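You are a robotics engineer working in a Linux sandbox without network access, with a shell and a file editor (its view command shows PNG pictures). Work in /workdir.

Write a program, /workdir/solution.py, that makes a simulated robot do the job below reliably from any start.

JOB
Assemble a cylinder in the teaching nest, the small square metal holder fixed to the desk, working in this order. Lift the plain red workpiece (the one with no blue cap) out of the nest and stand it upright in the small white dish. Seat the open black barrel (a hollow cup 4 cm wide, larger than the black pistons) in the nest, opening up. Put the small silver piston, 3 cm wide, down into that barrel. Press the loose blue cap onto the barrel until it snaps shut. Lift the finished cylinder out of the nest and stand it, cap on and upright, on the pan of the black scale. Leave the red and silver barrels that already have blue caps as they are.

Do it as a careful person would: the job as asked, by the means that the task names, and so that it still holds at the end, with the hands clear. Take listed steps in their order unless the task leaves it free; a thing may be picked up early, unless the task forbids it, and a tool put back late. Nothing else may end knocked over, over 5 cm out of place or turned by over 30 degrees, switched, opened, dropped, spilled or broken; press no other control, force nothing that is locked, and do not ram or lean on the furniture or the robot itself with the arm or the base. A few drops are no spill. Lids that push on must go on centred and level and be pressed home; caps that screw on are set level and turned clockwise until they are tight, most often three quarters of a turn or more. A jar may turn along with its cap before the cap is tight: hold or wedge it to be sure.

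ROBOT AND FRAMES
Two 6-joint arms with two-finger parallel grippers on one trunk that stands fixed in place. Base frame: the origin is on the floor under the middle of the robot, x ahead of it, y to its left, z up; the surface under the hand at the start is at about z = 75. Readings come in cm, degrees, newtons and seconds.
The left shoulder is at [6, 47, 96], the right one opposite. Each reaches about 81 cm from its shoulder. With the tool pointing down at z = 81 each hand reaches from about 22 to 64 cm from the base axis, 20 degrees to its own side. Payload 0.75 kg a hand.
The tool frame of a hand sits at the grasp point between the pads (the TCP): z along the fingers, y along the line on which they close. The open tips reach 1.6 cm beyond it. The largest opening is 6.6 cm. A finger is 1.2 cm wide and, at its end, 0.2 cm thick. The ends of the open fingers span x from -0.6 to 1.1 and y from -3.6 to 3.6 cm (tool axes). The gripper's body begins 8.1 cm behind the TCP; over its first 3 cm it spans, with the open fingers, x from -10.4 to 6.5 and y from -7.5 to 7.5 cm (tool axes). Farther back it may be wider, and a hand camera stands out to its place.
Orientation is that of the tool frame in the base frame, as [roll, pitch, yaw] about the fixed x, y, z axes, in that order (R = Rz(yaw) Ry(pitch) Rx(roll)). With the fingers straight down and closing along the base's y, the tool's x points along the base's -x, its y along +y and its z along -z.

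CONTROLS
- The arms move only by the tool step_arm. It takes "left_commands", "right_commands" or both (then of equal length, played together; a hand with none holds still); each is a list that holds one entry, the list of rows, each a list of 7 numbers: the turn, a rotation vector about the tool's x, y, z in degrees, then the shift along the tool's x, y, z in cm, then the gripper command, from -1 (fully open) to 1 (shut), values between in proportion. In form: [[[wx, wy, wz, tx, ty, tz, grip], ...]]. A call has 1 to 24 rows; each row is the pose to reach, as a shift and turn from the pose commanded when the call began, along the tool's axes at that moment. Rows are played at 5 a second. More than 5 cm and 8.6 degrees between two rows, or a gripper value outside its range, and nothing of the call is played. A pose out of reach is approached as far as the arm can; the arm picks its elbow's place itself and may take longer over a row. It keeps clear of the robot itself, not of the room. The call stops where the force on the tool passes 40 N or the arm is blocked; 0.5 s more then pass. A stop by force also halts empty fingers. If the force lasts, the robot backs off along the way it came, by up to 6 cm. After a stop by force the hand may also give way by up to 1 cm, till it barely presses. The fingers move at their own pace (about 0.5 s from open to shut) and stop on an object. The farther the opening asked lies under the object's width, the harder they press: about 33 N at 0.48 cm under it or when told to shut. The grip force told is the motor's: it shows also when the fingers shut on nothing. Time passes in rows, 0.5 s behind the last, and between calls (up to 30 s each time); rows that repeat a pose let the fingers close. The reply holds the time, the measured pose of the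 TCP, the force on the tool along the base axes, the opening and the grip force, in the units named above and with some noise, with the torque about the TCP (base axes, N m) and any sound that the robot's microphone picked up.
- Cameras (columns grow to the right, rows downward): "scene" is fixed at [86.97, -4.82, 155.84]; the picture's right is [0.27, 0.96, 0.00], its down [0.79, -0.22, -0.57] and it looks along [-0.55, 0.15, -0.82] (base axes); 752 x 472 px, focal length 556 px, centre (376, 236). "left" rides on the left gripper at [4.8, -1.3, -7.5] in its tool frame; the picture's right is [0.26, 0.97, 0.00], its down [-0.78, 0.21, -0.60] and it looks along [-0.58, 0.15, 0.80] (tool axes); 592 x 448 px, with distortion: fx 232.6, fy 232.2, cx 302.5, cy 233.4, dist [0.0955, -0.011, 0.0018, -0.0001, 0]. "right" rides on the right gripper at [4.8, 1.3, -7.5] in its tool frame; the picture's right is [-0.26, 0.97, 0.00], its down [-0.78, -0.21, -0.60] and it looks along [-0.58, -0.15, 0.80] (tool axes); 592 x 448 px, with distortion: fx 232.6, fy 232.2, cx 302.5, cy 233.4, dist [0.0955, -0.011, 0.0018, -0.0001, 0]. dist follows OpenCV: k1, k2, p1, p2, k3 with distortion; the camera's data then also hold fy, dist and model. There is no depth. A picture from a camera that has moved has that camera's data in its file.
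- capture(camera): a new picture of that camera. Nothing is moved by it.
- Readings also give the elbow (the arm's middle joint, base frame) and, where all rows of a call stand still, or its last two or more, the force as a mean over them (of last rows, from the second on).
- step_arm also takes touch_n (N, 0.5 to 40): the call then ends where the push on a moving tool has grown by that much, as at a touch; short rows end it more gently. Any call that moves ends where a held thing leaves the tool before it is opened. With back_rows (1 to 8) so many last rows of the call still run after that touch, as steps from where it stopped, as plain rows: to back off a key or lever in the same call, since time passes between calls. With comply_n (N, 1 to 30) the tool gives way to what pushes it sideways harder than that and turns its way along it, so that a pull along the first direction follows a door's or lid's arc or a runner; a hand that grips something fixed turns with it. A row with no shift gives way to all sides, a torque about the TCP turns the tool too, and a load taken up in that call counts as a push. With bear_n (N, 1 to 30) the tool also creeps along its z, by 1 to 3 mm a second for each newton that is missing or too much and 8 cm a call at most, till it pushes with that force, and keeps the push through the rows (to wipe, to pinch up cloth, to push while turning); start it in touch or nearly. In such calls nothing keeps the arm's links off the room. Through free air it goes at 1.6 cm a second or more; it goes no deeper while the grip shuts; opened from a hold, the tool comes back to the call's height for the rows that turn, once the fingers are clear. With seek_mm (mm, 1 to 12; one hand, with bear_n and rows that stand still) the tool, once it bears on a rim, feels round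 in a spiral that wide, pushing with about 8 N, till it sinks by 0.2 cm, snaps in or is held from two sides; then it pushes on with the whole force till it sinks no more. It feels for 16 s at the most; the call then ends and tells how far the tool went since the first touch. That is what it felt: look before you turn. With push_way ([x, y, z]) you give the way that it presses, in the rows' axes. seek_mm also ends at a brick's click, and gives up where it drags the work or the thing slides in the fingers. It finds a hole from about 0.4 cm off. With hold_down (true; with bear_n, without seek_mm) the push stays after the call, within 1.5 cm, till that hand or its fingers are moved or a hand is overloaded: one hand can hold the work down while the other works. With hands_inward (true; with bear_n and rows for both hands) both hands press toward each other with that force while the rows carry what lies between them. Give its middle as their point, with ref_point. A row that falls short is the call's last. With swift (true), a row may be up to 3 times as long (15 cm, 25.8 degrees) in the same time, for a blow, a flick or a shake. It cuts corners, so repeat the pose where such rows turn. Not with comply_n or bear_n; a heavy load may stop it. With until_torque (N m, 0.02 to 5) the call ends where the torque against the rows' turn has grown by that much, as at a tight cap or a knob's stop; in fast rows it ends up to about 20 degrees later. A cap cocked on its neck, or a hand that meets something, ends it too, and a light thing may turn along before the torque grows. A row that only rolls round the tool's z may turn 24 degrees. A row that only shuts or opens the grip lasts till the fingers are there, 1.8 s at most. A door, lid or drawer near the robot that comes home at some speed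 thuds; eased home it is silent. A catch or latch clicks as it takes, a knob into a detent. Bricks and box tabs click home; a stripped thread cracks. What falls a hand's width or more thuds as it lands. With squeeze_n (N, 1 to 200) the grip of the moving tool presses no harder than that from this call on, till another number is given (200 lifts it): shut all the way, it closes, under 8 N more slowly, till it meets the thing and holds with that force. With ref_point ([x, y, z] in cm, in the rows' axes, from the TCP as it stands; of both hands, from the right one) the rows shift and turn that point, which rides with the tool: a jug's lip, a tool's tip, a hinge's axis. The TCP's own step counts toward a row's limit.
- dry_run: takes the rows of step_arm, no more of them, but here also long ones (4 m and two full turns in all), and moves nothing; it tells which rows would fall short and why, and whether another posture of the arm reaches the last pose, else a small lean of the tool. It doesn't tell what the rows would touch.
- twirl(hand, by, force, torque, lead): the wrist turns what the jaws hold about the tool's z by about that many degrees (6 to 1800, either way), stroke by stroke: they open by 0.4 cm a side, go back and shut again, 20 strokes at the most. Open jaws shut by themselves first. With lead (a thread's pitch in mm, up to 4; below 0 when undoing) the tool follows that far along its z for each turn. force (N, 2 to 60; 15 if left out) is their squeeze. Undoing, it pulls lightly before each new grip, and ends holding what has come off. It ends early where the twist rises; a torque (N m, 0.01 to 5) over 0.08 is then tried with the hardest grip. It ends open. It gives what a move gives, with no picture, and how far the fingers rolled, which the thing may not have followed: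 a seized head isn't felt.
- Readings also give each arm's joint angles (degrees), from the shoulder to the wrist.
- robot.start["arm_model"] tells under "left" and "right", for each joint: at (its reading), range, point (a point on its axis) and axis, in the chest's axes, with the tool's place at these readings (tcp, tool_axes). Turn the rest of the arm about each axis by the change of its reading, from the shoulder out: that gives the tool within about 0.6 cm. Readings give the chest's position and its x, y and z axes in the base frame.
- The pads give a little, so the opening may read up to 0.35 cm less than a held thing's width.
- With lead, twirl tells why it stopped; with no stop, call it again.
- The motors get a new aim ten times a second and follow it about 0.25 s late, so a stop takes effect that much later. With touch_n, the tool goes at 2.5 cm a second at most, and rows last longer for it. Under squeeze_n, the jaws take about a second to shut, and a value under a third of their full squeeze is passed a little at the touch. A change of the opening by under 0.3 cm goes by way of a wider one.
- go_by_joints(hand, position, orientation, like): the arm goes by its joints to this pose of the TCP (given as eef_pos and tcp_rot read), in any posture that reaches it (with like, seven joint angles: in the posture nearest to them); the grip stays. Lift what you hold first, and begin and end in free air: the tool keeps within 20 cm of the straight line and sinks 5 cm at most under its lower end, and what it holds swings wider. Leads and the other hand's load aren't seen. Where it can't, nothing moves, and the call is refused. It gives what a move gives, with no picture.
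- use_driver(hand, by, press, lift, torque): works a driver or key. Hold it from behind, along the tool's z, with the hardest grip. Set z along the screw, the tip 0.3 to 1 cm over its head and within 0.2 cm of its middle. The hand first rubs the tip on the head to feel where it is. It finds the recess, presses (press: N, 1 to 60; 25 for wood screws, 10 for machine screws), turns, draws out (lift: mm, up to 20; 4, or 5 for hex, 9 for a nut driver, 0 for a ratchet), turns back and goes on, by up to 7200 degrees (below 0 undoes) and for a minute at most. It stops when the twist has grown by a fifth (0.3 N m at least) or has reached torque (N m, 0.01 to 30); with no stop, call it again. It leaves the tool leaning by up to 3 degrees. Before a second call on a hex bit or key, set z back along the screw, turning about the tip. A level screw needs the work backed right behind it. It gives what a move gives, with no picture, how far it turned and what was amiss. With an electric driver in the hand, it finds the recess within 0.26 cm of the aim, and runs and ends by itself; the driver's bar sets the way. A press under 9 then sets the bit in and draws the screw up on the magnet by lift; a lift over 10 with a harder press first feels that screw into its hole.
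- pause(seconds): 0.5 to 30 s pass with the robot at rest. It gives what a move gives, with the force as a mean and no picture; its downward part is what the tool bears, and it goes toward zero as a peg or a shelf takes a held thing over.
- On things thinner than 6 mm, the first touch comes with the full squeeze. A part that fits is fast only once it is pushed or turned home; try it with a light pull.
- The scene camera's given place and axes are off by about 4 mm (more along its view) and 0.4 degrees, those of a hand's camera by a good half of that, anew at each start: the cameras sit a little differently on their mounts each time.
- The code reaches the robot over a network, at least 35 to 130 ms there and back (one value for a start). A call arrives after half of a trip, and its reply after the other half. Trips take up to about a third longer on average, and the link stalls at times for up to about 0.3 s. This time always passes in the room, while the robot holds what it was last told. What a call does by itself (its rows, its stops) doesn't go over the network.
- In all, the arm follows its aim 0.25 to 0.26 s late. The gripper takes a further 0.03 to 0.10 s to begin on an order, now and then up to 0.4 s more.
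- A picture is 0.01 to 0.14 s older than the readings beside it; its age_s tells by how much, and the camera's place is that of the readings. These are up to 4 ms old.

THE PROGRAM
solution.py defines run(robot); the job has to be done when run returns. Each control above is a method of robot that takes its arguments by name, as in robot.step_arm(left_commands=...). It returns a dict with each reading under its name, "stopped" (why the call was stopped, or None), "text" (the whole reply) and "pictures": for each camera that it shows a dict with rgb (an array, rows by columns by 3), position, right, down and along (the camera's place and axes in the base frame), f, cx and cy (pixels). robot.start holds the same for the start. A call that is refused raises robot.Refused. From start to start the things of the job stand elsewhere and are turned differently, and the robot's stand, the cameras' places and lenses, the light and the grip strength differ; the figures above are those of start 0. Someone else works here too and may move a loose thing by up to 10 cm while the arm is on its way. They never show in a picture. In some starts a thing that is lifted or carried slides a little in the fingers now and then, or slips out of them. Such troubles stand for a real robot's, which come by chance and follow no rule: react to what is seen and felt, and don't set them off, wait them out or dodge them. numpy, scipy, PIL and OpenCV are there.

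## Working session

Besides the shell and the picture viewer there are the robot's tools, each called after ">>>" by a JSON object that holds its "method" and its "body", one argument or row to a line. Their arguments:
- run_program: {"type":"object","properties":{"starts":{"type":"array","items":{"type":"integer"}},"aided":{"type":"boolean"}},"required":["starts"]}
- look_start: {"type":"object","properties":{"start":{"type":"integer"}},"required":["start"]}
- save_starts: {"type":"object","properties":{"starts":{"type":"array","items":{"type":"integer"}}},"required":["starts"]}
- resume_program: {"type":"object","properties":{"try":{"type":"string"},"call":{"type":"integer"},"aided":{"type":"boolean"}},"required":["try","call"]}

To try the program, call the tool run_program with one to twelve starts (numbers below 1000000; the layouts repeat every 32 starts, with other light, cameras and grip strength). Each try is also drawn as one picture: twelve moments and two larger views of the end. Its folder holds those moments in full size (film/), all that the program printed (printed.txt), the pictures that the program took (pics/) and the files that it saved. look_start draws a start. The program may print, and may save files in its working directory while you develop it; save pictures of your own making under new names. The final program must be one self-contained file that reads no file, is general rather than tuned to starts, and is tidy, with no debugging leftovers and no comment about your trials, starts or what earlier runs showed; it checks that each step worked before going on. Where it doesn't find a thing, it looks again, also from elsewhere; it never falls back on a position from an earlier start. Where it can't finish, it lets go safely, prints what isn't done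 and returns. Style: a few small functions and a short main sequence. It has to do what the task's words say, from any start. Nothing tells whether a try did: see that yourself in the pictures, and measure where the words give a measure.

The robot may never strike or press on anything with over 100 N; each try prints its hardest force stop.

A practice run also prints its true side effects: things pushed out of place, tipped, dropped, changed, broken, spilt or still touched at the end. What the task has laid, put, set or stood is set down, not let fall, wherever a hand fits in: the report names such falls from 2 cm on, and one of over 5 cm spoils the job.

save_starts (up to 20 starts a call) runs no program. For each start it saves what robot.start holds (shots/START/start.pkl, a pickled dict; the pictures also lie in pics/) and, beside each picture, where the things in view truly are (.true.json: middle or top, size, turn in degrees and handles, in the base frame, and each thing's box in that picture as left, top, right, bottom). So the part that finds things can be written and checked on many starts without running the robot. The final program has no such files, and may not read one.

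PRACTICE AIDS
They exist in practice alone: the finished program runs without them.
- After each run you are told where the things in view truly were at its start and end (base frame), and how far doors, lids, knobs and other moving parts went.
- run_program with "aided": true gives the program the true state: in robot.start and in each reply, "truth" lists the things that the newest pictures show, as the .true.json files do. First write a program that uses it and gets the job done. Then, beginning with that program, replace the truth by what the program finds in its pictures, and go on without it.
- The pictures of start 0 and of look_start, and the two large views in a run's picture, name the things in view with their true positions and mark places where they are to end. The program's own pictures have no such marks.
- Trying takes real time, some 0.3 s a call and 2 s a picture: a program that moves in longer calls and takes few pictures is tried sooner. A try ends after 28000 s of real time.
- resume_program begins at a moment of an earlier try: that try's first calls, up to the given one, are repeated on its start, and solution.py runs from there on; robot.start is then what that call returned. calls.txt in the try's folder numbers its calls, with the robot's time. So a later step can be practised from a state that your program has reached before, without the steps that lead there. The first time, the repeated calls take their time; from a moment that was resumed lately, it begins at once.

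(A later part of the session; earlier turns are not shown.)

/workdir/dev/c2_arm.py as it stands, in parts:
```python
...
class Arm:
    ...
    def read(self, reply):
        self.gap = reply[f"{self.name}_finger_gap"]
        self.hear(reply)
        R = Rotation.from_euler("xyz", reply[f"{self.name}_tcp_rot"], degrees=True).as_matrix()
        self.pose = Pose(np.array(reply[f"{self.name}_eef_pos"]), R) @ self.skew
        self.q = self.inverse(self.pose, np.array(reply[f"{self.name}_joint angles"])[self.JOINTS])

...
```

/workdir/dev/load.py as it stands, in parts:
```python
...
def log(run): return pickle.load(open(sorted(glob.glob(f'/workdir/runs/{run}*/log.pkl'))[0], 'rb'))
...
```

```bash
cd /workdir && cat dev/c6_*.py; cat dev/hook.py; cat dev/z_end.py; cat dev/build.sh
```

```text
# ---------------------------------------------------------------- planning

def obstacles(view, middle, nest):
    """Points that fill what stands around the middle, judged by colour."""
    points, rgb, shown = plan_view(view, DESK + 1.3, middle, 14, 0.5)
    tops = 1.8 * shown * (colour_map(rgb, "silver") < 0.5)
    points, rgb, shown = plan_view(view, DESK + 3.3, middle, 14, 0.5)
    tops[shown * colour_map(rgb, "blue") > 0.5] = 3.3
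    tops[points[..., 0] < PLATFORM[0] + 0.5] = PLATFORM[1] - DESK
    distance = np.linalg.norm((points - nest)[..., :2], axis=-1)
    tops[distance < 4.2], tops[distance < 2.6] = 5.0, 7.1
    return np.vstack([points[tops > z] + (z - 3.3) * UP for z in np.arange(0.3, 8.3, 0.5)])


def sweep(part):
    """Points (tool frame) that must be free for gripping the part: fingers, rails, camera and its line of sight."""
    space = grid(np.arange(-2.2, 2.5, 0.6), np.arange(-6.6, 6.7, 0.6), np.arange(1.5, -5, -0.8)).reshape(-1, 3)
    camera = grid(np.arange(3.5, 6.6), np.arange(-3, 3.1), [-7.5, -9, -11]).reshape(-1, 3)
    rails = grid([-3.5, -0.5, 2.5], [-7.5, -6, 6, 7.5], [-8.1]).reshape(-1, 3)
    sight = [np.linspace([x, 0, z], PINCH, 14)[:-4] for x, z in ((4.8, -7.5), (4.0, -13))]
    return np.vstack([space[in_fingers(space, part.width + 1.6, 0.1)], camera, rails, *sight,
                      space[in_fingers(space, OPEN, 0.1)] + PINCH - SIGHT])


def strain(hand, tool, points, tree):
    """How hard a tool pose is for the arm, how near it brings the points to the obstacles, and how it has fared."""
    stretch = np.linalg.norm(tool @ [[0, 0, -20], [0, 0, -26]] + 3 * UP - hand.shoulder, axis=1).max()
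    x, _, z = (tool @ BODY).T
    floor = np.where((x < PLATFORM[0] + 3) & (BODY[:, 0] < 0), PLATFORM[1], DESK)
    with suppress(Trouble):
        if 22 < stretch < 58.5 and np.all(z > floor + 1):
            q = hand.posture(tool)
            if (margin := min(*(q - hand.limits[0]), *(hand.limits[1] - q))) > 3:
                crowding = 1.3 - tree.query(tool @ points)[0]
                failed = [2 - np.linalg.norm([*(tool.p - old.p) / 2, *rotvec(tool.R @ old.R.T) / 25]) for old in hand.failures]
                return np.sum(np.clip([*crowding, *failed, (stretch - 53.5) / 2, (32 - q[4]) / 7, 8 - margin], 0, None) ** 2)
    return np.inf


def best_turn(hand, part, foot, around, lean):
    """The easiest way to turn the hand for gripping the part on the point foot: cost, tool axes."""
    way, points, tree = foot - hand.shoulder, sweep(part), cKDTree(around)
    turns = {aside: leaning(np.degrees(np.arctan2(way[1], way[0])) + aside, lean) for aside in range(-75, 76, 15)}
    liberty = 25 if part.tilt and not len(around) else 50       # the wrist gives way when it presses sideways
    return min(((strain(hand, grasp(part, foot, R), points, tree) + (aside / liberty) ** 2 + (lean / 30) ** 2, R)
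                for aside, R in turns.items()), key=first)


def plan(hands, part, *stations):
    """The hand best suited to take the part from one station (foot, obstacles) to another, and its tool axes at each."""
    options = [(hand, [best_turn(hand, part, *station, lean - tilt) for station, tilt in zip(stations, (0, part.tilt))])
               for hand in hands for lean in range(4, 60, 6)]
    hand, turns = min(options, key=lambda option: sum(cost for cost, R in option[1]))
    if any(cost == np.inf for cost, R in turns):
        raise Trouble(f"the {part.name} is out of reach")
    note("plan", part.name, hand.name, [(round(float(c), 1), round(angle(R[:, 2], -UP)), hand.posture(grasp(part, s[0], R)).round().tolist()) for (c, R), s in zip(turns, stations)])
    return hand, *[R for cost, R in turns]


def holds(hand, part, pose, around):
    """The ways to grip a fallen part across its axis: cost, tool axes."""
    points, tree = sweep(part), cKDTree(around)
    for heading, lean in grid(range(0, 360, 20), range(-46, 66, 5)).reshape(-1, 2):
        R = leaning(heading, lean)
        if abs(askew := R[:, 1] @ pose.axis) < 0.45:
            R = swing(R[:, 1], R[:, 1] - askew * pose.axis) @ R
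            cost = strain(hand, grasp(part, pose.p, R), points, tree)
            if cost < np.inf:
                yield cost + (lean / 60) ** 2 + (R[2, 1] / 0.15) ** 2, R


def most_upright(ways, axis):
    """Of these ways to hold a part, with that axis in the tool's frame, the best for laying it down: cost, tool axes."""
    return min(((cost + max(20, angle(R @ axis, UP)) / 8, R) for cost, R in ways), key=first, default=(np.inf, None))


def plan_righting(hands, part, pose, around, view, nest):
    """The hand and its axes for taking the fallen part, and the spot and the ways for laying it down."""
    options = []
    for hand in hands:
        spot = clearing(view, hand.shoulder) + 2 * UP
        ways = sorted(holds(hand, part, Pose(spot), obstacles(view, spot, nest)), key=first)[:200]
        options += [(cost + most_upright(ways, pose.axis @ R)[0], hand, R, spot, ways)
                    for cost, R in holds(hand, part, pose, around)]
    cost, *best = min(options, key=first, default=[np.inf])
    if cost == np.inf:
        raise Trouble(f"the {part.name} lies out of reach")
    note("righting", part.name, best[0].name, cost, "residual", angle(most_upright(best[3], pose.axis @ best[1])[1] @ best[1].T @ pose.axis, UP), "spot", best[2], best[0].posture(grasp(part, pose.p, best[1])))
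    return best


# ---------------------------------------------------------------- the job

def likelihood(view, thing, pose, score):
    """How sure it is that a spotted thing is there, and how it ranks among others like it."""
    def share(model, start):
        return fit(view, model.outline, start, [1, 1, 0.5], [2, 2, 5], (2.5, 1.5, 1.5))[1]

    own = share(thing, pose)
    if thing is CAP:        # the loose one, rather than one that sits on a barrel
        ray = view.pose.p - pose.p - 1.1 * UP
        return score ** 2 * own, own - share(CYLINDER, pose + 2.2 * (ray / ray[2] - UP))
    if thing is CYLINDER and pose.p[2] < DESK + 3:      # the black one, not the red or the silver one
        own *= blackness(view, pose)
    return score ** 2 * own, score ** 2 * own


class Job:
    """The two hands and what is known about the desk."""

    def __init__(self, robot):
        sounds = []
        self.robot, self.hands = robot, [Hand(robot, "left", sounds), Hand(robot, "right", sounds)]
        self.nest = None        # middle of the nest's floor
        self.before = None      # the desk as it was when the step began, once a try at it has failed
        self.refuted = []       # things and places where a close look did not find them
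        self.delivery = None    # the hand that last carried the part, the base thing's pose, the tool's axes there

    def clear_for(self, user=None):
        for hand in self.hands:
            if hand is not user:
                hand.park()

    def views(self):
        """Fresh views of the desk: from the scene camera, then from the hands at several places."""
        eye = np.array(self.robot.start["pictures"]["scene"]["position"])
        for stance in sorted((0, 1), key=lambda s: 0.05 * s + sum(hand.hides(s, eye) for hand in self.hands)):
            for hand in self.hands:
                hand.park(stance)
            yield View(hand.hear(self.robot.capture(camera="scene"))["pictures"]["scene"])
        for inward, distance in ((50, 46), (20, 46), (55, 30), (20, 32)):
            for hand in self.hands:
                self.clear_for(hand)
                R = leaning(-inward * np.sign(hand.shoulder[1]), 5)
                hand.travel(Pose(hand.shoulder + distance * ahead(R), R))
                yield hand.look()

    def sightings(self, view, thing, areas):
        """Where the view shows the thing, in one of the areas (middle, reach) or else on the desk, the likeliest first."""
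        if self.before and view.tool is None and thing in FALLEN:
            yield from self.strays(view, thing)
        for middle, reach in [*areas, (MIDDLE + 0.2 * UP, 40)]:
            places = [(*likelihood(view, thing, pose, score), pose) for score, pose in spot(view, thing, middle[2:], middle, reach, 6)
                      if not any(other is thing and np.linalg.norm(p - pose.p) < 2 for other, p in self.refuted)]
            note("sight", thing.name, [(round(float(a), 2), round(float(b), 2), p.p.round(1).tolist()) for a, b, p in places if a > 0.15])
            yield from (pose for sure, rank, pose in sorted(places, key=lambda place: -place[1]) if sure > 0.22)

    def beside(self, point):
        """The obstacles around a part that has fallen there."""
        around = obstacles(self.before, point, self.nest)
        return around[np.linalg.norm(around - point, axis=1) > 2.6]

    def strays(self, view, part):
        """Where the part has turned up since its step began. If it has toppled there, it is turned instead."""
        model = FALLEN[part]
        for point in changes(self.before, view, model.colour, self.nest):
            if aim := self.attempt(plan, self.hands, model, (point + 2 * UP, self.beside(point))):
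                hand, R = aim
                self.clear_for(hand)
                close, pose, share = hand.examine(model, point, R)
                foot = Pose(pose @ (model.bodies[:, 1].min() * UP))
                note("stray", part.name, point, pose.p, angle(pose.axis, UP), share)
                if share > 0.5 and not (angle(pose.axis, UP) < 20 and is_bystander(close, part, foot)):
                    if angle(pose.axis, UP) > 10:
                        self.turn_up(model, pose, view)
                    yield foot

    def turn_up(self, model, pose, view):
        """Lay the fallen part down on an empty spot, as near to upright as one turn of a hand brings it."""
        hand, R, spot, ways = plan_righting(self.hands, model, pose, self.beside(pose.p), view, self.nest)
        self.clear_for(hand)
        hand.pick(model, pose, R)
        hand.lay(spot, most_upright(ways, hand.held.axis)[1])
        raise Trouble(f"the {model.name} had toppled")

    def find(self, thing, *areas):
        """The thing's pose and the obstacles around it."""
        for view in self.views():
            for pose in self.sightings(view, thing, areas):
                if pose.p[2] > DESK + 3:
                    return pose, NOTHING
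                return pose, obstacles(view.cover(thing, pose) if isinstance(thing, Part) else view, pose.p, self.nest)
        self.refuted = []
        raise Trouble(f"the {thing.name} is not to be seen")

    def site(self, base):
        """The pose of what a part is put on, and the obstacles around it."""
        if self.nest is None:
            self.nest = self.find(WORKPIECE, (MIDDLE + NEST.seat[2] * UP, 40))[0].p
        if base in (NEST, BARREL):
            return Pose(self.nest - (base is NEST) * NEST.seat[2] * UP), NOTHING
        return self.find(base)

    def carry(self, part, base, place):
        """One try at taking the part to the base thing."""
        site, around = self.site(base)
        areas = [(self.nest + 2.3 * (base is BARREL) * UP, 2.5)] + [(site @ base.seat, 10)] * (base is SCALE)
        source, near = self.find(part, *areas)
        hand, taking, giving = plan(self.hands, part, (source.p, near), (site @ base.seat, around))
        self.clear_for(hand)
        hand.pick(part, source, taking)
        self.delivery = hand, site, giving
        site = hand.bring(base, site, giving)
        self.delivery = hand, site, giving
        place(hand, site @ base.seat, giving)

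    def confirm(self, part, base):
        """Raise Trouble unless the part is seen where its step puts it."""
        hand, site, R = self.delivery
        self.clear_for(hand)
        pose = hand.inspect({PISTON: BARREL, CAP: CYLINDER}.get(part, part), site.p if base is BARREL else site @ base.seat, R)
        if part in (CAP, CYLINDER) and not hand.snapped:
            raise Trouble("the cap has not snapped shut")
        if part is PISTON:
            view = hand.look()
            rod, rim = (np.median(sample(view.rgb, view.project(pose @ circle(*ring)[:, :3]))) for ring in ((0.15, 2.3), (1.78, 2.5)))
            note("piston light", rod / rim)
            if rod < 2 * rim:
                raise Trouble("the piston is not in the barrel")
        if base is NEST:
            self.nest = pose.p * [1, 1, 0] + self.nest[2] * UP
        if base is DISH:
            site, share = base.locate(hand.look().cover(part, pose), site, 4.0)
            note("base", base.name, share, pose.p - site @ base.seat)
            if share < 0.8 * base.clarity:
                raise Missing(base, site)
        if base is SCALE:
            site = self.find(base)[0]
            note("base", base.name, pose.p - site @ base.seat)
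        if base is not BARREL and np.linalg.norm((pose.p - site @ base.seat)[:2]) > base.room:
            raise Trouble(f"the {part.name} does not stand on the {base.name}")

    def attempt(self, action, *arguments):
        """What the action gives, or True; False if it does not go through."""
        try:
            return action(*arguments) or True
        except (Trouble, self.robot.Refused) as trouble:
            print(f"Setback: {trouble}")
            note("TROUBLE", trouble)
            if isinstance(trouble, Missing) and action == self.carry:
                self.refuted.append((trouble.thing, trouble.pose.p))
            for hand in self.hands:     # a stop resets the commands of both arms
                hand.command = None
            return False

    def put(self, part, base, place):
        """Take the part to the base thing till it is seen to be there. Returns whether it is."""
        self.before = self.delivery = None
        before = next(self.views())
        for _ in range(10):
            self.attempt(self.carry, part, base, place)
            if self.delivery and self.attempt(self.confirm, part, base):
                return True
            if sum(hand.knocks for hand in self.hands) > 2:
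                break
            self.before = before
        return False


STEPS = [("stand the red workpiece in the dish", WORKPIECE, DISH, Hand.set_down),
         ("seat the barrel in the nest", BARREL, NEST, Hand.set_down),
         ("put the piston into the barrel", PISTON, BARREL, Hand.insert),
         ("press the cap onto the barrel", CAP, BARREL, Hand.press_on),
         ("stand the cylinder on the scale", CYLINDER, SCALE, Hand.set_down)]


def run(robot):
    job = Job(robot)
    for number, (task, *step) in enumerate(STEPS):
        if not job.put(*step):
            print("Not done:", "; ".join(task for task, *_ in STEPS[number:]))
            break
    else:
        print("The cylinder is assembled and stands on the scale.")
    job.attempt(job.clear_for)


# ---------------- dev hooks
import pickle as _pk, time as _t
LOG = []
class Spy:
    def __init__(s, robot):
        s._r = robot; s.start = robot.start; s.Refused = robot.Refused; s.truth = robot.start.get("truth")
        if "RESUME" in globals():
            import glob
            old = _pk.load(open(glob.glob(f"/workdir/runs/{RESUME[0]}*/log.pkl")[0], "rb"))
            s.old = old; s.start = dict(old[0]["r"]); s.now = robot.pause(seconds=0.5)
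        LOG.append(dict(call="start", kw={}, r=dict(s.start)))
    def __getattr__(s, name):
        f = getattr(s._r, name)
        def g(**kw):
            if JOBS: LOG[-1]["state"] = snapshot(JOBS[-1])
            r = f(**kw)
            if "truth" in r: s.truth = r["truth"]
            LOG.append(dict(call=name, kw=kw, r=dict(r)))
            return r
        return g
    def true(s, name, key="centre"):
        return [t for t in s.truth if t["name"] == name and key in t]
JOBS = []
_init = Job.__init__
def _job(self, robot): _init(self, robot); JOBS.append(self)
Job.__init__ = _job
_PARTS = dict(WORKPIECE=WORKPIECE, BARREL=BARREL, PISTON=PISTON, CAP=CAP, CYLINDER=CYLINDER)
def snapshot(job):
    pk = lambda p: p and (p.p, p.R)
    return dict(nest=job.nest, hands=[dict(eye=pk(h.eye), skew=pk(h.skew), held=pk(h.held), source=pk(h.source), opening=h.opening, calibrated=h.calibrated,
                part=next((k for k, v in _PARTS.items() if v is h.part), None)) for h in job.hands])
def restored(robot, index):
    job = Job(robot); st = robot.old[index]["state"]; job.nest = st["nest"]
    for h, d in zip(job.hands, st["hands"]):
        h.eye, h.skew, h.held = [d[k] and Pose(*d[k]) for k in ("eye", "skew", "held")]
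        h.source, h.opening, h.calibrated, h.part = d["source"] and Pose(*d["source"]), d["opening"], d["calibrated"], _PARTS.get(d["part"])
        h.read(robot.now)
    return job
def note(*a):
    NOTES.write(f"[{len(LOG) - 1}] " + " ".join(str(np.round(x, 2)) if isinstance(x, (np.ndarray, float, np.floating)) else str(x) for x in a) + "\n"); NOTES.flush()
def dev(main):
    def run(robot):
        global NOTES
        NOTES = open("notes.txt", "w")
        np.set_printoptions(suppress=True, linewidth=200)
        try: main(Spy(robot))
        finally: _pk.dump(LOG, open("log.pkl", "wb"))
    return run
run = dev(run)
#!/bin/bash
cd /workdir; cat dev/c[0-9]_*.py dev/hook.py "$@" > solution.py; python3 -m py_compile solution.py
```

```bash
cd /workdir && cat tmp/n.sh; cat tmp/h1.py; ls runs/028_start36; grep -n -v -E "^\[[0-9]+\]   (steer|sink)" runs/028_start36/notes.txt | cut -c1-230 | tail -110
```

```text
#!/bin/bash
# n.sh RUN_start a b : notes between calls
cat /workdir/runs/$1/notes.txt | grep -v "steer\|sink\|\[\]$" | sed 's/  */ /g; s/\[ /[/g' | cut -c1-${4:-150} | awk -F'[][]' -v a=$2 -v b=$3 '$2>=a && $2<=b'
exec(open('dev/load.py').read())
L=log(sys.argv[1]); ims=[]
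for i in map(int,sys.argv[2:]):
    pic=list(L[i]['r']['pictures'].values())[0]
    ims.append(cv2.resize(pic['rgb'][:,:,::-1],(444,336),interpolation=cv2.INTER_AREA)); cv2.putText(ims[-1],str(i),(5,20),0,.7,(0,0,255),2)
sheet(ims,4)
calls.txt
film
film.png
log.pkl
notes.txt
pics
printed.txt
solution.py
180:[205] left follow finished cylinder [48.62  3.89 79.43] [-0.17 -0.15] 0.77 skew [-3.19  1.07  1.3 ]
182:[207] left follow finished cylinder [48.6   3.91 79.4 ] [-0.06  0.11] 0.79 skew [-2.98  1.08  1.22]
184:[209] left follow finished cylinder [48.62  3.93 79.4 ] [-0.09  0.2 ] 0.81 skew [-3.01  1.2   1.23]
186:[209] grasp [-0.   -0.09 -0.07]
187:[213] left held [ 1.12 -0.    2.91] [-0.37  0.   -0.93] 0.83 3.94
188:[214] TROUBLE the left arm was stopped: stopped in row 11 (left hand): the held thing left the tool; the commanded pose is now the measured one
189:[218] left measure finished cylinder [57.96 22.7  77.  ] [0. 0.] 0
190:[220] left measure finished cylinder [57.96 22.7  77.  ] [0. 0.] 0
191:[220] TROUBLE the finished cylinder is not at [58.  22.7 77. ]
192:[223] sight scale [(0.65, 0.65, [58.0, 22.3, 75.2])]
193:[224] plan finished cylinder left [(2.9, 28, [43.0, 53.0, 61.0, -21.0, 41.0, 47.0])]
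194:[227] stray finished cylinder [55.75  6.75 76.3 ] [55.4   7.71 77.02] 90.95 0.75
195:[227] righting finished cylinder left 77.31 residual 85.98 spot [31.   9.5 77. ] [ 51.48  63.58  49.12 -50.34  62.37 100.12]
196:[229] left measure finished cylinder [54.76  7.93 76.09] [51.04 25.2 ] 0.63
198:[231] left follow finished cylinder [54.44  7.66 76.37] [51.91 23.75] 0.3 skew [-3.08  1.41  1.25]
199:[232] left measure finished cylinder [57.44  9.59 76.3 ] [ 0.07 30.18] 0.35
200:[232] TROUBLE the finished cylinder is not at [54.8  7.9 76.1]
201:[237] left measure finished cylinder [57.96 22.7  77.  ] [0. 0.] 0
202:[239] left measure finished cylinder [57.96 22.7  77.  ] [0. 0.] 0
203:[239] TROUBLE the finished cylinder is not at [58.  22.7 77. ]
204:[242] sight scale [(0.65, 0.65, [58.0, 22.3, 75.2])]
205:[243] plan finished cylinder left [(2.9, 28, [43.0, 53.0, 61.0, -21.0, 41.0, 47.0])]
206:[246] stray finished cylinder [55.75  6.75 76.3 ] [55.4   7.71 77.  ] 90.9 0.76
207:[246] righting finished cylinder left 81.7 residual 85.93 spot [31.   9.5 77. ] [ 51.47  63.6   49.11 -50.34  62.36 100.12]
208:[248] left measure finished cylinder [54.84  7.97 76.1 ] [51.21 24.9 ] 0.62
210:[250] left follow finished cylinder [54.57  7.7  76.36] [51.78 23.93] 0.26 skew [-3.08  1.41  1.25]
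211:[251] left measure finished cylinder [53.95  6.33 76.13] [29.73  1.82] 0.49
212:[251] TROUBLE the finished cylinder is not at [54.8  8.  76.1]
213:[256] left measure finished cylinder [57.96 22.7  77.  ] [0. 0.] 0
214:[258] left measure finished cylinder [57.96 22.7  77.  ] [0. 0.] 0
215:[258] TROUBLE the finished cylinder is not at [58.  22.7 77. ]
216:[261] sight scale [(0.65, 0.65, [58.0, 22.3, 75.2])]
217:[262] plan finished cylinder left [(3.0, 28, [43.0, 53.0, 61.0, -21.0, 41.0, 47.0])]
218:[265] stray finished cylinder [55.75  6.75 76.3 ] [55.44  7.71 77.02] 90.96 0.75
219:[265] righting finished cylinder left 86.01 residual 85.99 spot [31.   9.5 77. ] [ 51.44  63.66  48.95 -50.3   62.43 100.05]
220:[267] left measure finished cylinder [54.77  7.92 76.13] [51.19 24.9 ] 0.62
222:[269] left follow finished cylinder [54.55  7.68 76.38] [51.16 24.49] 0.35 skew [-3.08  1.41  1.25]
223:[270] left measure finished cylinder [56.14  8.87 76.84] [ 4.77 25.28] 0.41
224:[270] TROUBLE the finished cylinder is not at [54.8  7.9 76.1]
225:[275] left measure finished cylinder [57.96 22.7  77.  ] [0. 0.] 0
226:[277] left measure finished cylinder [57.96 22.7  77.  ] [0. 0.] 0
227:[277] TROUBLE the finished cylinder is not at [58.  22.7 77. ]
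228:[280] sight scale [(0.65, 0.65, [58.0, 22.3, 75.2])]
229:[281] plan finished cylinder left [(3.1, 28, [43.0, 53.0, 61.0, -21.0, 41.0, 47.0])]
230:[284] stray finished cylinder [55.75  6.75 76.3 ] [55.41  7.72 77.01] 90.88 0.75
231:[284] righting finished cylinder left 88.63 residual 85.91 spot [31.   9.5 77. ] [ 51.44  63.45  49.4  -50.41  62.11 100.09]
232:[286] left measure finished cylinder [54.66  7.89 76.15] [51.69 24.32] 0.61
234:[288] left follow finished cylinder [54.46  7.65 76.34] [52.21 23.37] 0.35 skew [-3.08  1.41  1.25]
235:[289] left measure finished cylinder [55.41  8.55 77.39] [ 4.17 24.75] 0.31
236:[289] TROUBLE the finished cylinder is not at [54.7  7.9 76.2]
237:[294] left measure finished cylinder [57.96 22.7  77.  ] [0. 0.] 0
238:[296] left measure finished cylinder [57.96 22.7  77.  ] [0. 0.] 0
239:[296] TROUBLE the finished cylinder is not at [58.  22.7 77. ]
240:[299] sight scale [(0.65, 0.65, [58.0, 22.3, 75.2])]
241:[300] plan finished cylinder left [(3.1, 28, [43.0, 53.0, 61.0, -21.0, 41.0, 47.0])]
242:[303] stray finished cylinder [55.75  6.75 76.3 ] [55.42  7.7  77.04] 91.0 0.75
243:[303] righting finished cylinder left 92.94 residual 86.03 spot [31.   9.5 77. ] [ 51.49  63.73  48.75 -50.24  62.65 100.09]
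244:[305] left measure finished cylinder [54.83  7.96 76.05] [51.82 24.13] 0.63
246:[307] left follow finished cylinder [54.43  7.63 76.39] [51.59 24.54] 0.32 skew [-3.08  1.41  1.25]
247:[308] left measure finished cylinder [56.29  9.01 76.88] [ 5.7  21.35] 0.3
248:[308] TROUBLE the finished cylinder is not at [54.8  8.  76.1]
249:[313] left measure finished cylinder [57.96 22.7  77.  ] [0. 0.] 0
250:[315] left measure finished cylinder [57.96 22.7  77.  ] [0. 0.] 0
251:[315] TROUBLE the finished cylinder is not at [58.  22.7 77. ]
252:[318] sight scale [(0.65, 0.65, [58.0, 22.3, 75.2])]
253:[319] plan finished cylinder left [(3.2, 28, [43.0, 53.0, 61.0, -21.0, 41.0, 47.0])]
254:[322] stray finished cylinder [55.75  6.75 76.3 ] [55.44  7.7  77.  ] 90.94 0.77
255:[322] righting finished cylinder left 99.28 residual 85.97 spot [31.   9.5 77. ] [ 51.47  63.8   48.7  -50.25  62.6  100.05]
256:[324] left measure finished cylinder [54.86  7.96 76.06] [51.19 24.94] 0.63
258:[326] left follow finished cylinder [54.46  7.63 76.38] [51.58 24.51] 0.31 skew [-3.08  1.41  1.25]
259:[327] left measure finished cylinder [56.76  9.12 76.84] [ 4.73 23.87] 0.28
260:[327] TROUBLE the finished cylinder is not at [54.9  8.  76.1]
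261:[332] left measure finished cylinder [57.96 22.7  77.  ] [0. 0.] 0
262:[334] left measure finished cylinder [57.96 22.7  77.  ] [0. 0.] 0
263:[334] TROUBLE the finished cylinder is not at [58.  22.7 77. ]
264:[337] sight scale [(0.65, 0.65, [58.0, 22.3, 75.2])]
265:[338] plan finished cylinder left [(3.3, 28, [43.0, 53.0, 61.0, -21.0, 41.0, 47.0])]
266:[341] stray finished cylinder [55.75  6.75 76.3 ] [55.4   7.71 77.02] 90.98 0.76
267:[341] righting finished cylinder left 77.72 residual 81.02 spot [31.   9.5 77. ] [ 50.09  62.57  48.66 -44.22  61.35  95.02]
268:[343] left measure finished cylinder [54.87  7.79 76.23] [51.29 24.73] 0.67
270:[345] left follow finished cylinder [54.66  7.6  76.54] [51.19 24.52] 0.35 skew [-3.08  1.41  1.25]
271:[346] left measure finished cylinder [56.11  8.23 76.29] [47.89 24.37] 0.5
273:[348] left follow finished cylinder [56.03  7.99 76.43] [48.65 23.53] 0.36 skew [-3.08  1.41  1.25]
274:[349] left measure finished cylinder [55.47  6.84 75.  ] [-45.1   -2.14] 0.54
275:[349] TROUBLE the finished cylinder is not at [56.1  8.2 76.3]
276:[354] left measure finished cylinder [57.96 22.7  77.  ] [0. 0.] 0
277:[356] left measure finished cylinder [57.96 22.7  77.  ] [0. 0.] 0
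278:[356] TROUBLE the finished cylinder is not at [58.  22.7 77. ]
279:[359] sight scale [(0.65, 0.65, [58.0, 22.3, 75.2])]
280:[360] plan finished cylinder left [(3.4, 28, [43.0, 53.0, 61.0, -21.0, 41.0, 47.0])]
281:[363] stray finished cylinder [55.75  6.75 76.3 ] [55.44  7.72 77.03] 90.96 0.74
282:[363] righting finished cylinder left 104.33 residual 85.99 spot [31.   9.5 77. ] [ 51.43  63.56  49.15 -50.35  62.29 100.06]
283:[365] left measure finished cylinder [54.93  7.98 76.05] [51.18 25.01] 0.6
285:[367] left follow finished cylinder [54.43  7.6  76.4 ] [51.64 24.37] 0.32 skew [-3.08  1.41  1.25]
286:[368] left measure finished cylinder [57.36  9.72 76.27] [ -5.19 -24.28] 0.35
287:[368] TROUBLE the finished cylinder is not at [54.9  8.  76. ]
288:[373] left measure finished cylinder [57.96 22.7  77.  ] [0. 0.] 0
289:[375] left measure finished cylinder [57.96 22.7  77.  ] [0. 0.] 0
290:[375] TROUBLE the finished cylinder is not at [58.  22.7 77. ]
291:[378] sight scale [(0.65, 0.65, [58.0, 22.3, 75.2])]
292:[379] plan finished cylinder left [(3.4, 28, [43.0, 53.0, 61.0, -21.0, 41.0, 47.0])]
293:[382] stray finished cylinder [55.75  6.75 76.3 ] [55.42  7.73 77.01] 90.94 0.73
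294:[382] righting finished cylinder left 106.27 residual 85.97 spot [31.   9.5 77. ] [ 51.41  63.22  49.89 -50.56  61.67 100.08]
295:[384] left measure finished cylinder [54.91  7.98 76.06] [51.12 25.14] 0.64
297:[386] left follow finished cylinder [54.5   7.67 76.36] [51.68 24.29] 0.33 skew [-3.08  1.41  1.25]
298:[387] left measure finished cylinder [56.95  9.29 76.65] [ 0.97 28.06] 0.28
299:[387] TROUBLE the finished cylinder is not at [54.9  8.  76.1]
300:[392] left measure finished cylinder [57.96 22.7  77.  ] [0. 0.] 0
301:[394] left measure finished cylinder [57.96 22.7  77.  ] [0. 0.] 0
302:[394] TROUBLE the finished cylinder is not at [58.  22.7 77. ]
```

```bash
cd /workdir && python3 tmp/h1.py 028_start36 209 213 223 227 229 231 232 345; python3 - <<'E'
exec(open('/workdir/dev/load.py').read())
for run in ('028_start36','028_start45','028_start46'):
    L=log(run)
    for i,e in enumerate(L):
        if e['r'].get('stopped') and 'held' in str(e['r']['stopped']):
            print(run,i,e['r']['stopped'][:80])
            for j in range(i-4,i+1):
                r=L[j]['r']; h='left' if 'left_commands' in e['kw'] else 'right'
                if f'{h}_finger_gap' in r: print('   ',j,L[j]['call'],r.get('clock'),r[f'{h}_eef_pos'],r[f'{h}_finger_gap'],r[f'{h}_gripper_force'], L[j]['kw'].get('squeeze_n'), len(L[j]['kw'].get(f'{h}_commands',[[]])[0]))
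            print(e['r']['text'][:900])
E
```

```text
028_start36 214 stopped in row 11 (left hand): the held thing left the tool; the commanded pose 
    210 step_arm 460.9 [48.54, 3.99, 82.5] 5.6 0.1 12 1
    211 step_arm 462.1 [48.53, 3.95, 82.52] 4.09 0.0 12 3
    212 step_arm 464.3 [48.45, 3.96, 85.08] 3.94 9.7 12 8
    214 step_arm 467.2 [56.28, 15.68, 84.7] 2.15 0.0 12 16
clock: 467.2
left_eef_pos: [56.28, 15.68, 84.7]
left_tcp_rot: [-176.4, 23.0, 149.1]
left_ft_force: [-1.7, 0.6, 0.0]
left_wrist_torque: [0.04, 0.06, 0.02]
left_finger_gap: 2.15
left_gripper_force: 0.0
left_joint angles: [30.7, 40.3, 0.0, 73.2, 5.3, 43.7, -4.1]
left_elbow: [26.6, 34.8, 114.99]
right_eef_pos: [35.1, -33.96, 97.86]
right_tcp_rot: [179.7, -0.6, -157.5]
right_ft_force: [-1.1, -0.4, 0.1]
right_wrist_torque: [-0.07, 0.03, 0.0]
right_finger_gap: 6.58
right_gripper_force: 0.1
right_joint angles: [23.9, -4.9, 0.0, 111.5, 0.3, 74.0, 1.2]
right_elbow: [9.09, -45.61, 126.39]
left joints allow a turn about the tool's z of: [170.0, -180.0]
chest position: [0.01, -0.0, 96.01]
chest axes: [[1.0, 0.0, 0.0], [0.0, 1.0, 0.0], [0.0, 0.0, 1.0]]
stopped in row 11 (left hand): the held thing left the tool; the commanded pose is now the measured one
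028_start45 55 stopped in row 8 (right hand): the held thing left the tool; the commanded pose 
    51 step_arm 87.5 [55.79, -17.02, 78.46] 5.54 0.1 200.0 6
    53 step_arm 88.5 [55.8, -17.04, 78.47] 5.54 0.0 200.0 1
    54 step_arm 90.2 [55.8, -17.0, 78.5] 3.93 20.7 200.0 3
    55 step_arm 92.6 [55.81, -17.03, 81.21] 0.0 16.1 200.0 8
clock: 92.6
left_eef_pos: [35.15, 33.96, 98.12]
left_tcp_rot: [179.9, 0.4, 155.9]
left_ft_force: [2.6, -2.0, 1.0]
left_wrist_torque: [0.06, 0.14, 0.02]
left_finger_gap: 6.6
left_gripper_force: 0.1
left_joint angles: [24.2, -5.7, 0.0, 111.8, -0.1, 73.5, 0.1]
left_elbow: [8.68, 45.81, 126.4]
right_eef_pos: [55.81, -17.03, 81.21]
right_tcp_rot: [-176.0, 24.1, -148.7]
right_ft_force: [0.3, 0.1, -0.2]
right_wrist_torque: [0.11, -0.02, -0.04]
right_finger_gap: 0.0
right_gripper_force: 16.1
right_joint angles: [32.6, 41.1, 0.0, 79.6, -7.9, 35.6, 7.6]
right_elbow: [26.41, -34.0, 114.7]
right joints allow a turn about the tool's z of: [160.0, -180.0]
chest position: [-0.01, -0.0, 96.0]
chest axes: [[1.0, 0.0, 0.0], [0.0, 1.0, 0.0], [0.0, 0.0, 1.0]]
stopped in row 8 (right hand): the held thing left the tool; the commanded pose is now the measured one
028_start45 74 stopped in row 8 (right hand): the held thing left the tool; the commanded pose 
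    71 step_arm 120.1 [55.75, -17.14, 78.29] 5.58 0.1 200.0 5
    72 step_arm 120.9 [55.84, -17.14, 78.33] 5.58 0.0 200.0 1
    73 step_arm 122.1 [55.84, -17.12, 78.34] 3.93 21.5 200.0 3
    74 step_arm 124.6 [55.84, -17.14, 81.19] 0.0 15.8 200.0 8
clock: 124.6
left_eef_pos: [35.15, 33.98, 98.1]
left_tcp_rot: [179.9, 0.5, 155.9]
left_ft_force: [0.1, -0.7, -0.8]
left_wrist_torque: [0.04, 0.05, 0.04]
left_finger_gap: 6.6
left_gripper_force: 0.0
left_joint angles: [24.1, -5.7, 0.0, 111.9, -0.1, 73.4, 0.0]
left_elbow: [8.68, 45.81, 126.4]
right_eef_pos: [55.84, -17.14, 81.19]
right_tcp_rot: [-176.3, 24.6, -149.2]
right_ft_force: [0.3, 0.0, -0.3]
right_wrist_torque: [0.18, -0.06, -0.02]
right_finger_gap: 0.0
right_gripper_force: 15.8
right_joint angles: [32.4, 40.9, 0.0, 80.2, -7.7, 34.6, 7.8]
right_elbow: [26.4, -34.1, 114.79]
right joints allow a turn about the tool's z of: [160.0, -180.0]
chest position: [-0.01, -0.0, 96.0]
chest axes: [[1.0, 0.0, 0.0], [0.0, 1.0, 0.0], [0.0, 0.0, 1.0]]
stopped in row 8 (right hand): the held thing left the tool; the commanded pose is now the measured one
028_start45 227 stopped in row 11 (left hand): the held thing left the tool; the commanded pose 
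    223 step_arm 388.2 [48.51, -0.91, 81.69] 5.58 0.1 12 1
    224 step_arm 389.3 [48.52, -0.92, 81.71] 3.96 9.6 12 3
    225 step_arm 391.5 [48.41, -0.86, 84.54] 3.93 12.7 12 8
    227 step_arm 394.4 [54.8, 9.97, 85.31] 1.02 0.1 12 16
clock: 394.4
left_eef_pos: [54.8, 9.97, 85.31]
left_tcp_rot: [178.3, 26.4, 131.7]
left_ft_force: [-16.5, 12.3, 0.0]
left_wrist_torque: [-0.27, -0.28, 0.02]
left_finger_gap: 1.02
left_gripper_force: 0.1
left_joint angles: [35.9, 42.2, 0.0, 69.4, 5.7, 42.4, -15.3]
left_elbow: [25.9, 32.62, 114.19]
right_eef_pos: [35.14, -33.95, 97.89]
right_tcp_rot: [-176.7, 1.8, -153.2]
right_ft_force: [-1.5, -0.7, -0.7]
right_wrist_torque: [-0.02, 0.13, -0.03]
right_finger_gap: 6.6
right_gripper_force: 0.0
right_joint angles: [26.2, -6.4, 0.0, 113.2, -3.5, 71.5, 0.4]
right_elbow: [8.3, -45.9, 126.5]
left joints allow a turn about the tool's z of: [160.0, -190.0]
chest position: [-0.01, -0.0, 96.0]
chest axes: [[1.0, 0.0, 0.0], [0.0, 1.0, 0.0], [0.0, 0.0, 1.0]]
stopped in row 11 (left hand): the held thing left the tool; the commanded pose is now the measured one
028_start46 180 stopped in row 9 (left hand): the held thing left the tool; the commanded pose i
    176 step_arm 283.8 [53.13, -5.83, 81.2] 5.61 0.0 12 1
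    177 step_arm 285.1 [53.12, -5.86, 81.26] 3.96 4.7 12 3
    178 step_arm 287.3 [53.01, -5.88, 84.25] 3.94 9.4 12 8
    180 step_arm 289.9 [56.74, 0.42, 85.11] 2.16 0.1 12 22
clock: 289.9
left_eef_pos: [56.74, 0.42, 85.11]
left_tcp_rot: [177.8, 41.5, 114.8]
left_ft_force: [-17.6, 13.1, 1.8]
left_wrist_torque: [0.11, 0.03, -0.04]
left_finger_gap: 2.16
left_gripper_force: 0.1
left_joint angles: [38.1, 54.3, 0.0, 52.4, 26.2, 37.2, -42.2]
left_elbow: [27.91, 29.79, 108.7]
right_eef_pos: [35.15, -33.95, 98.01]
right_tcp_rot: [179.5, 0.7, -156.0]
right_ft_force: [2.3, 1.1, 1.5]
right_wrist_torque: [0.02, 0.13, -0.02]
right_finger_gap: 6.6
right_gripper_force: 0.0
right_joint angles: [23.9, -5.8, 0.0, 112.1, 0.5, 72.9, -0.3]
right_elbow: [8.7, -45.78, 126.39]
left joints allow a turn about the tool's z of: [130.0, -210.0]
chest position: [0.0, 0.0, 96.0]
chest axes: [[1.0, 0.0, 0.0], [0.0, 1.0, 0.0], [0.0, 0.0, 1.0]]
stopped in row 9 (left hand): the held thing left the tool; the commanded pose is now the measured one
028_start46 211 stopped in row 9 (left hand): the held thing left the tool; the commanded pose i
    207 step_arm 365.5 [52.49, -6.61, 81.24] 5.65 0.1 12 1
    208 step_arm 367.9 [52.51, -6.61, 81.27] 3.94 9.1 12 3
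    209 step_arm 370.1 [52.47, -6.59, 84.02] 3.94 10.5 12 8
    211 step_arm 372.7 [55.98, 1.26, 84.77] 2.18 0.1 12 19
clock: 372.7
left_eef_pos: [55.98, 1.26, 84.77]
left_tcp_rot: [175.0, 38.7, 147.6]
left_ft_force: [-11.5, 11.8, 2.0]
left_wrist_torque: [0.3, 0.1, 0.13]
left_finger_gap: 2.18
left_gripper_force: 0.1
left_joint angles: [46.4, 52.4, 0.0, 55.6, -22.8, 37.4, 29.6]
left_elbow: [24.91, 27.1, 109.61]
right_eef_pos: [35.1, -33.93, 97.89]
right_tcp_rot: [179.6, 0.6, -155.9]
right_ft_force: [3.0, 0.1, 2.4]
right_wrist_torque: [0.04, 0.14, -0.01]
right_finger_gap: 6.6
right_gripper_force: 0.1
right_joint angles: [23.9, -5.7, 0.0, 112.3, 0.5, 72.9, -0.4]
right_elbow: [8.7, -45.79, 126.4]
left joints allow a turn about the tool's z of: [200.0, -140.0]
chest position: [0.0, 0.0, 96.0]
chest axes: [[1.0, 0.0, 0.0], [0.0, 1.0, 0.0], [0.0, 0.0, 1.0]]
stopped in row 9 (left hand): the held thing left the tool; the commanded pose is now the measured one
```

View /workdir/tmp/z.png

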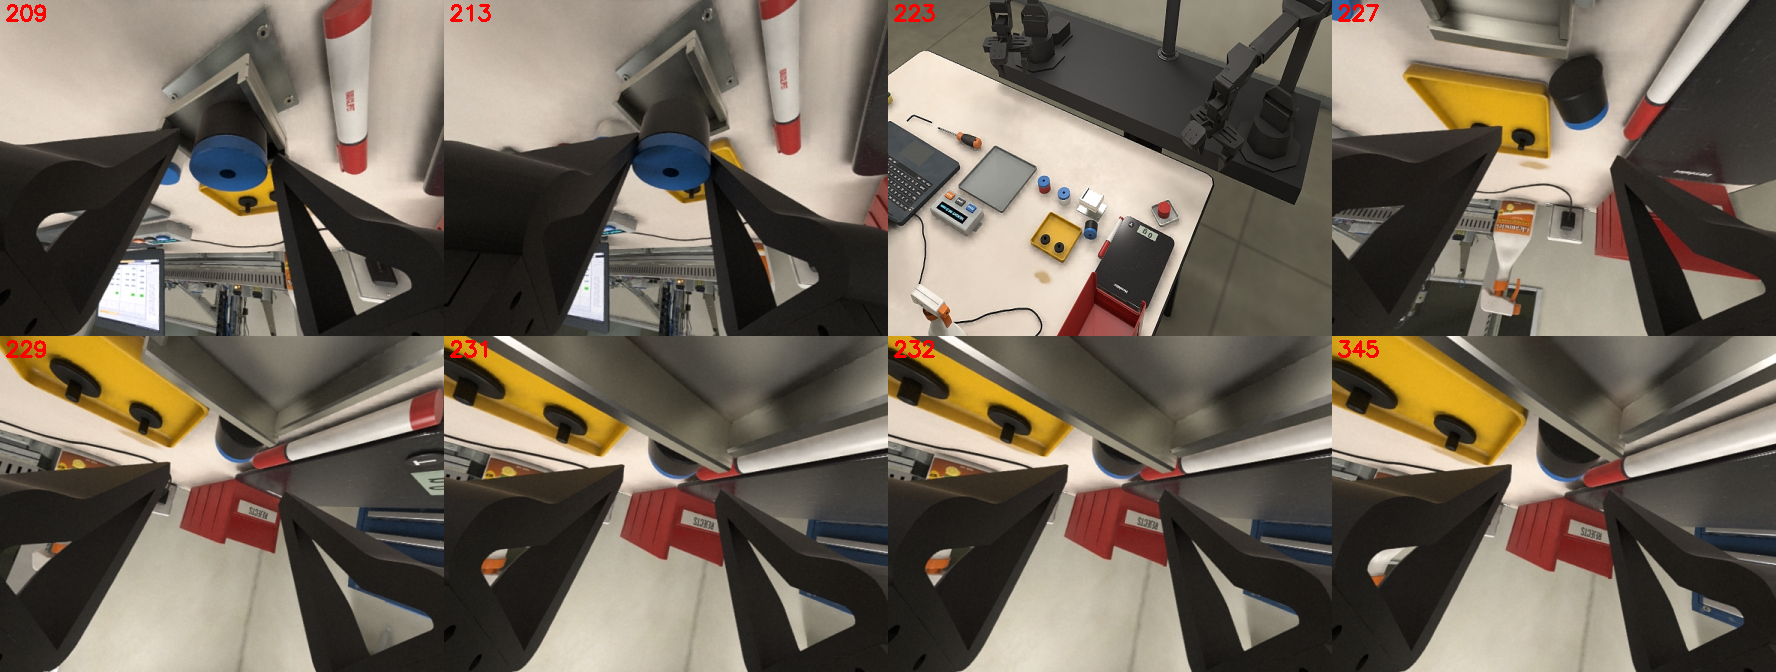

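```bash
cd /workdir && ls runs | sed 's/_start.*//' | sort | uniq -c | tr '\n' ';'; cat dev/load.py; cat > tmp/s1.py <<'E'
exec(open('/workdir/dev/load.py').read())
import glob, os, collections
tot=collections.Counter(); lost=collections.Counter(); secs=collections.Counter()
for d in sorted(glob.glob('runs/0*_start*')):
    if not os.path.exists(d+'/log.pkl') or int(os.path.basename(d)[:3])<12: continue
    try: L=pickle.load(open(d+'/log.pkl','rb'))
    except Exception as ex: continue
    held={}
    for i,e in enumerate(L):
        if e['call']!='step_arm': continue
        r=e['r']
        for h in('left','right'):
            c=e['kw'].get(h+'_commands')
            if not c: continue
            shut=c[0][-1][6]>0.95; gap=r[h+'_finger_gap']
            if shut and h not in held and gap>0.4 and not r.get('stopped'):
                held[h]=(r['clock'],np.array(r[h+'_eef_pos']),e['kw'].get('squeeze_n'),gap)
            elif h in held and r.get('stopped') and 'held' in r['stopped']:
                t,p,sq,g=held.pop(h)
                dist=np.linalg.norm(np.array(r[h+'_eef_pos'])-p)
                print(os.path.basename(d),i,h,'sq',sq,'gap',g,'from',p.round(0),'dt %.1f'%(r['clock']-t),'dist %.1f'%dist, r['stopped'][11:18], 'gapnow',gap)
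                tot[sq]+=1; lost[sq,dist>5]+=1
            elif h in held and not shut:
                t,p,sq,g=held.pop(h)
                if np.linalg.norm(np.array(r[h+'_eef_pos'])-p)>4: tot[sq]+=1; secs[sq]+=r['clock']-t
print(tot,lost,secs)
E
python3 tmp/s1.py
```

```text
      1 002;      1 003;      1 004;      1 005;      1 006;      1 007;      1 008;      1 009;      1 010;      1 011;      1 012;      1 013;      1 014;      1 015;      1 016;      1 017;      1 018;      1 019;      1 020;      1 021;      3 022;     12 023;      1 024;     12 025;     12 026;     12 027;     12 028;import glob, pickle, json, sys, time
def note(*a): pass
for _f in sorted(glob.glob('/workdir/dev/c[0-9]_*.py')): exec(compile(open(_f).read(), _f, 'exec'))
np.set_printoptions(suppress=True, linewidth=200, precision=2)
def start(i): return pickle.load(open(f'/workdir/shots/{i}/start.pkl', 'rb'))
def things(i):
    out = []
    for c in ['scene', 'left', 'right']: out += json.load(open(f'/workdir/shots/{i}/pics/000_{c}.true.json'))['things']
    return out
def truth(i):
    out = {}
    for t in things(i):
        n = t['name'] + ('' if 'centre' in t else ' top')
        if n == 'blue barrel cap' and t['centre'][2] > 76.5: n = 'capped'
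        out[n] = t
    if 'teaching nest on the desk top' in out:
        N = np.array(out['teaching nest on the desk top']['top'])
        for n, d in (('parts scale', (8.5, 19.5, -2.9)), ('silver piston', (11.2, -2, -2.4)), ('blue barrel cap', (16.5, -17.5, -3.25))):
            out.setdefault(n, dict(centre=(N + d).tolist()))
    return out
def log(run): return pickle.load(open(sorted(glob.glob(f'/workdir/runs/{run}*/log.pkl'))[0], 'rb'))
def draw(view, items, box=None, k=3, gamma=0.8, size=70, text=None):
    """items: list of (outline, pose)"""
    pts = [view.project((pose @ o(pose.inv @ view.pose.p)[:, :3])[view.shows(pose @ o(pose.inv @ view.pose.p)[:, :3])]) for o, pose in items]
    c = view.project(items[0][1] @ items[0][0](np.array([9., 0, 9]))[:, :3].mean(0)) if box is None else np.array(box)
    x, y = np.clip(c - size, -390, 500).astype(int)
    im = cv2.copyMakeBorder(view.picture['rgb'], 400, 600, 400, 600, 0)[y + 400:y + 400 + 2 * size, x + 400:x + 400 + 2 * size, ::-1]
    im = cv2.resize((255 * (im / 255) ** gamma).astype('uint8'), None, fx=k, fy=k, interpolation=cv2.INTER_CUBIC)
    for P, col in zip(pts, [(0, 255, 0), (255, 0, 255), (0, 255, 255)] * 3):
        for q in P: cv2.circle(im, tuple((((q - [x, y] + .5) * k - .5) * 16).round().astype(int)), 12, col, -1, cv2.LINE_AA, 4)
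    if text: cv2.putText(im, text, (3, 16), 0, 0.55, (0, 0, 255), 2)
    return im
def sheet(ims, cols, path='/workdir/tmp/z.png'):
    ims = list(ims) + [np.zeros_like(ims[0])] * (-len(ims) % cols)
    cv2.imwrite(path, np.vstack([np.hstack(ims[k:k + cols]) for k in range(0, len(ims), cols)]))
def views(L, name, err=(0, 0, 0)):
    """index -> View of hand camera, tool pose from the camera pose (no skew)"""
    s = L[0]['r']; gap = OPEN; out = {}
    mount = Pose(np.array(s[name + '_eef_pos']), Rotation.from_euler('xyz', s[name + '_tcp_rot'], degrees=True).as_matrix()).inv @ camera_pose(s['pictures'][name])
    for i, l in enumerate(L):
        gap = l['r'].get(name + '_finger_gap', gap)
        if l['call'] == 'capture' and l['kw']['camera'] == name:
            pic = l['r']['pictures'][name]; tool = camera_pose(pic) @ mount.inv
            v = View(pic, tool @ (mount + np.array(err)), tool, gap); v.truth = l['r'].get('truth')
            out[i] = v
    return out
class _Fake: Refused = KeyError
def joints(L, name):
    """call index -> (commanded joints per row, joints before, joints after, pose after)"""
    r = _Fake(); r.start = L[0]['r']; arm = Arm(r, name); out = {}; cmd = None
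    for i, l in enumerate(L[1:], 1):
        q0 = arm.q.copy()
        if l['call'] == 'go_by_joints' and l['kw']['hand'] == name:
            cmd = Pose(np.array(l['kw']['position']), Rotation.from_euler('xyz', l['kw']['orientation'], degrees=True).as_matrix()); arm.read(l['r'])
        elif l['call'] == 'step_arm' and name + '_commands' in l['kw']:
            poses = [cmd @ Pose(np.array(x[3:6]), turn(x[:3])) for x in l['kw'][name + '_commands'][0]]; cmd = poses[-1]
            arm.read(l['r']); qs = []; q = arm.q
            for p in poses[::-1]: q = arm.inverse(p, q); qs.append(q)
            out[i] = (np.array(qs[::-1]), q0, arm.q.copy(), arm.pose)
    return out, arm
022_start2 22 right sq None gap 3.83 from [48. -7. 82.] dt 2.9 dist 3.1 row 8 ( gapnow 0.0
022_start2 82 right sq None gap 3.8 from [ 57. -24.  78.] dt 2.7 dist 2.9 row 8 ( gapnow 0.0
022_start2 240 right sq None gap 3.78 from [ 65. -24.  78.] dt 6.9 dist 27.4 row 20  gapnow 0.0
023_start1 188 left sq None gap 3.9 from [48. -6. 82.] dt 6.3 dist 19.8 row 16  gapnow 0.0
023_start2 20 right sq None gap 3.86 from [48. -7. 82.] dt 5.7 dist 21.0 row 13  gapnow 0.0
023_start2 48 left sq None gap 3.85 from [42.  1. 78.] dt 2.6 dist 2.4 row 8 ( gapnow 0.0
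023_start8 165 left sq None gap 3.92 from [49. -5. 82.] dt 2.5 dist 3.3 row 8 ( gapnow 0.0
025_start0 134 right sq 200.0 gap 3.75 from [ 65. -14.  78.] dt 6.7 dist 22.3 row 16  gapnow 0.0
026_start3 24 right sq 200.0 gap 3.78 from [ 65. -24.  78.] dt 4.3 dist 7.9 row 8 ( gapnow 0.0
026_start3 75 right sq 200.0 gap 3.92 from [ 57. -25.  78.] dt 5.3 dist 16.9 row 13  gapnow 0.0
027_start1 213 right sq 200.0 gap 3.79 from [ 34. -17.  78.] dt 2.4 dist 2.6 row 8 ( gapnow 0.0
027_start10 123 right sq 200.0 gap 3.92 from [ 53. -12.  78.] dt 2.6 dist 2.7 row 8 ( gapnow 0.0
027_start3 54 right sq 200.0 gap 3.86 from [41. -2. 78.] dt 3.2 dist 3.0 row 8 ( gapnow 0.0
028_start36 214 left sq 12 gap 4.09 from [49.  4. 83.] dt 5.1 dist 14.2 row 11  gapnow 2.15
028_start45 55 right sq 200.0 gap 3.93 from [ 56. -17.  78.] dt 2.4 dist 2.7 row 8 ( gapnow 0.0
028_start45 74 right sq 200.0 gap 3.93 from [ 56. -17.  78.] dt 2.5 dist 2.9 row 8 ( gapnow 0.0
028_start45 227 left sq 12 gap 3.96 from [49. -1. 82.] dt 5.1 dist 13.1 row 11  gapnow 1.02
028_start46 180 left sq 12 gap 3.96 from [53. -6. 81.] dt 4.8 dist 8.2 row 9 ( gapnow 2.16
028_start46 211 left sq 12 gap 3.94 from [53. -7. 81.] dt 4.8 dist 9.3 row 9 ( gapnow 2.18
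Counter({200.0: 227, None: 79, 12: 30}) Counter({(200.0, np.False_): 5, (None, np.False_): 4, (12, np.True_): 4, (None, np.True_): 3, (200.0, np.True_): 3}) Counter({200.0: 4657.299999999998, None: 1967.2999999999993, 12: 541.3})
```

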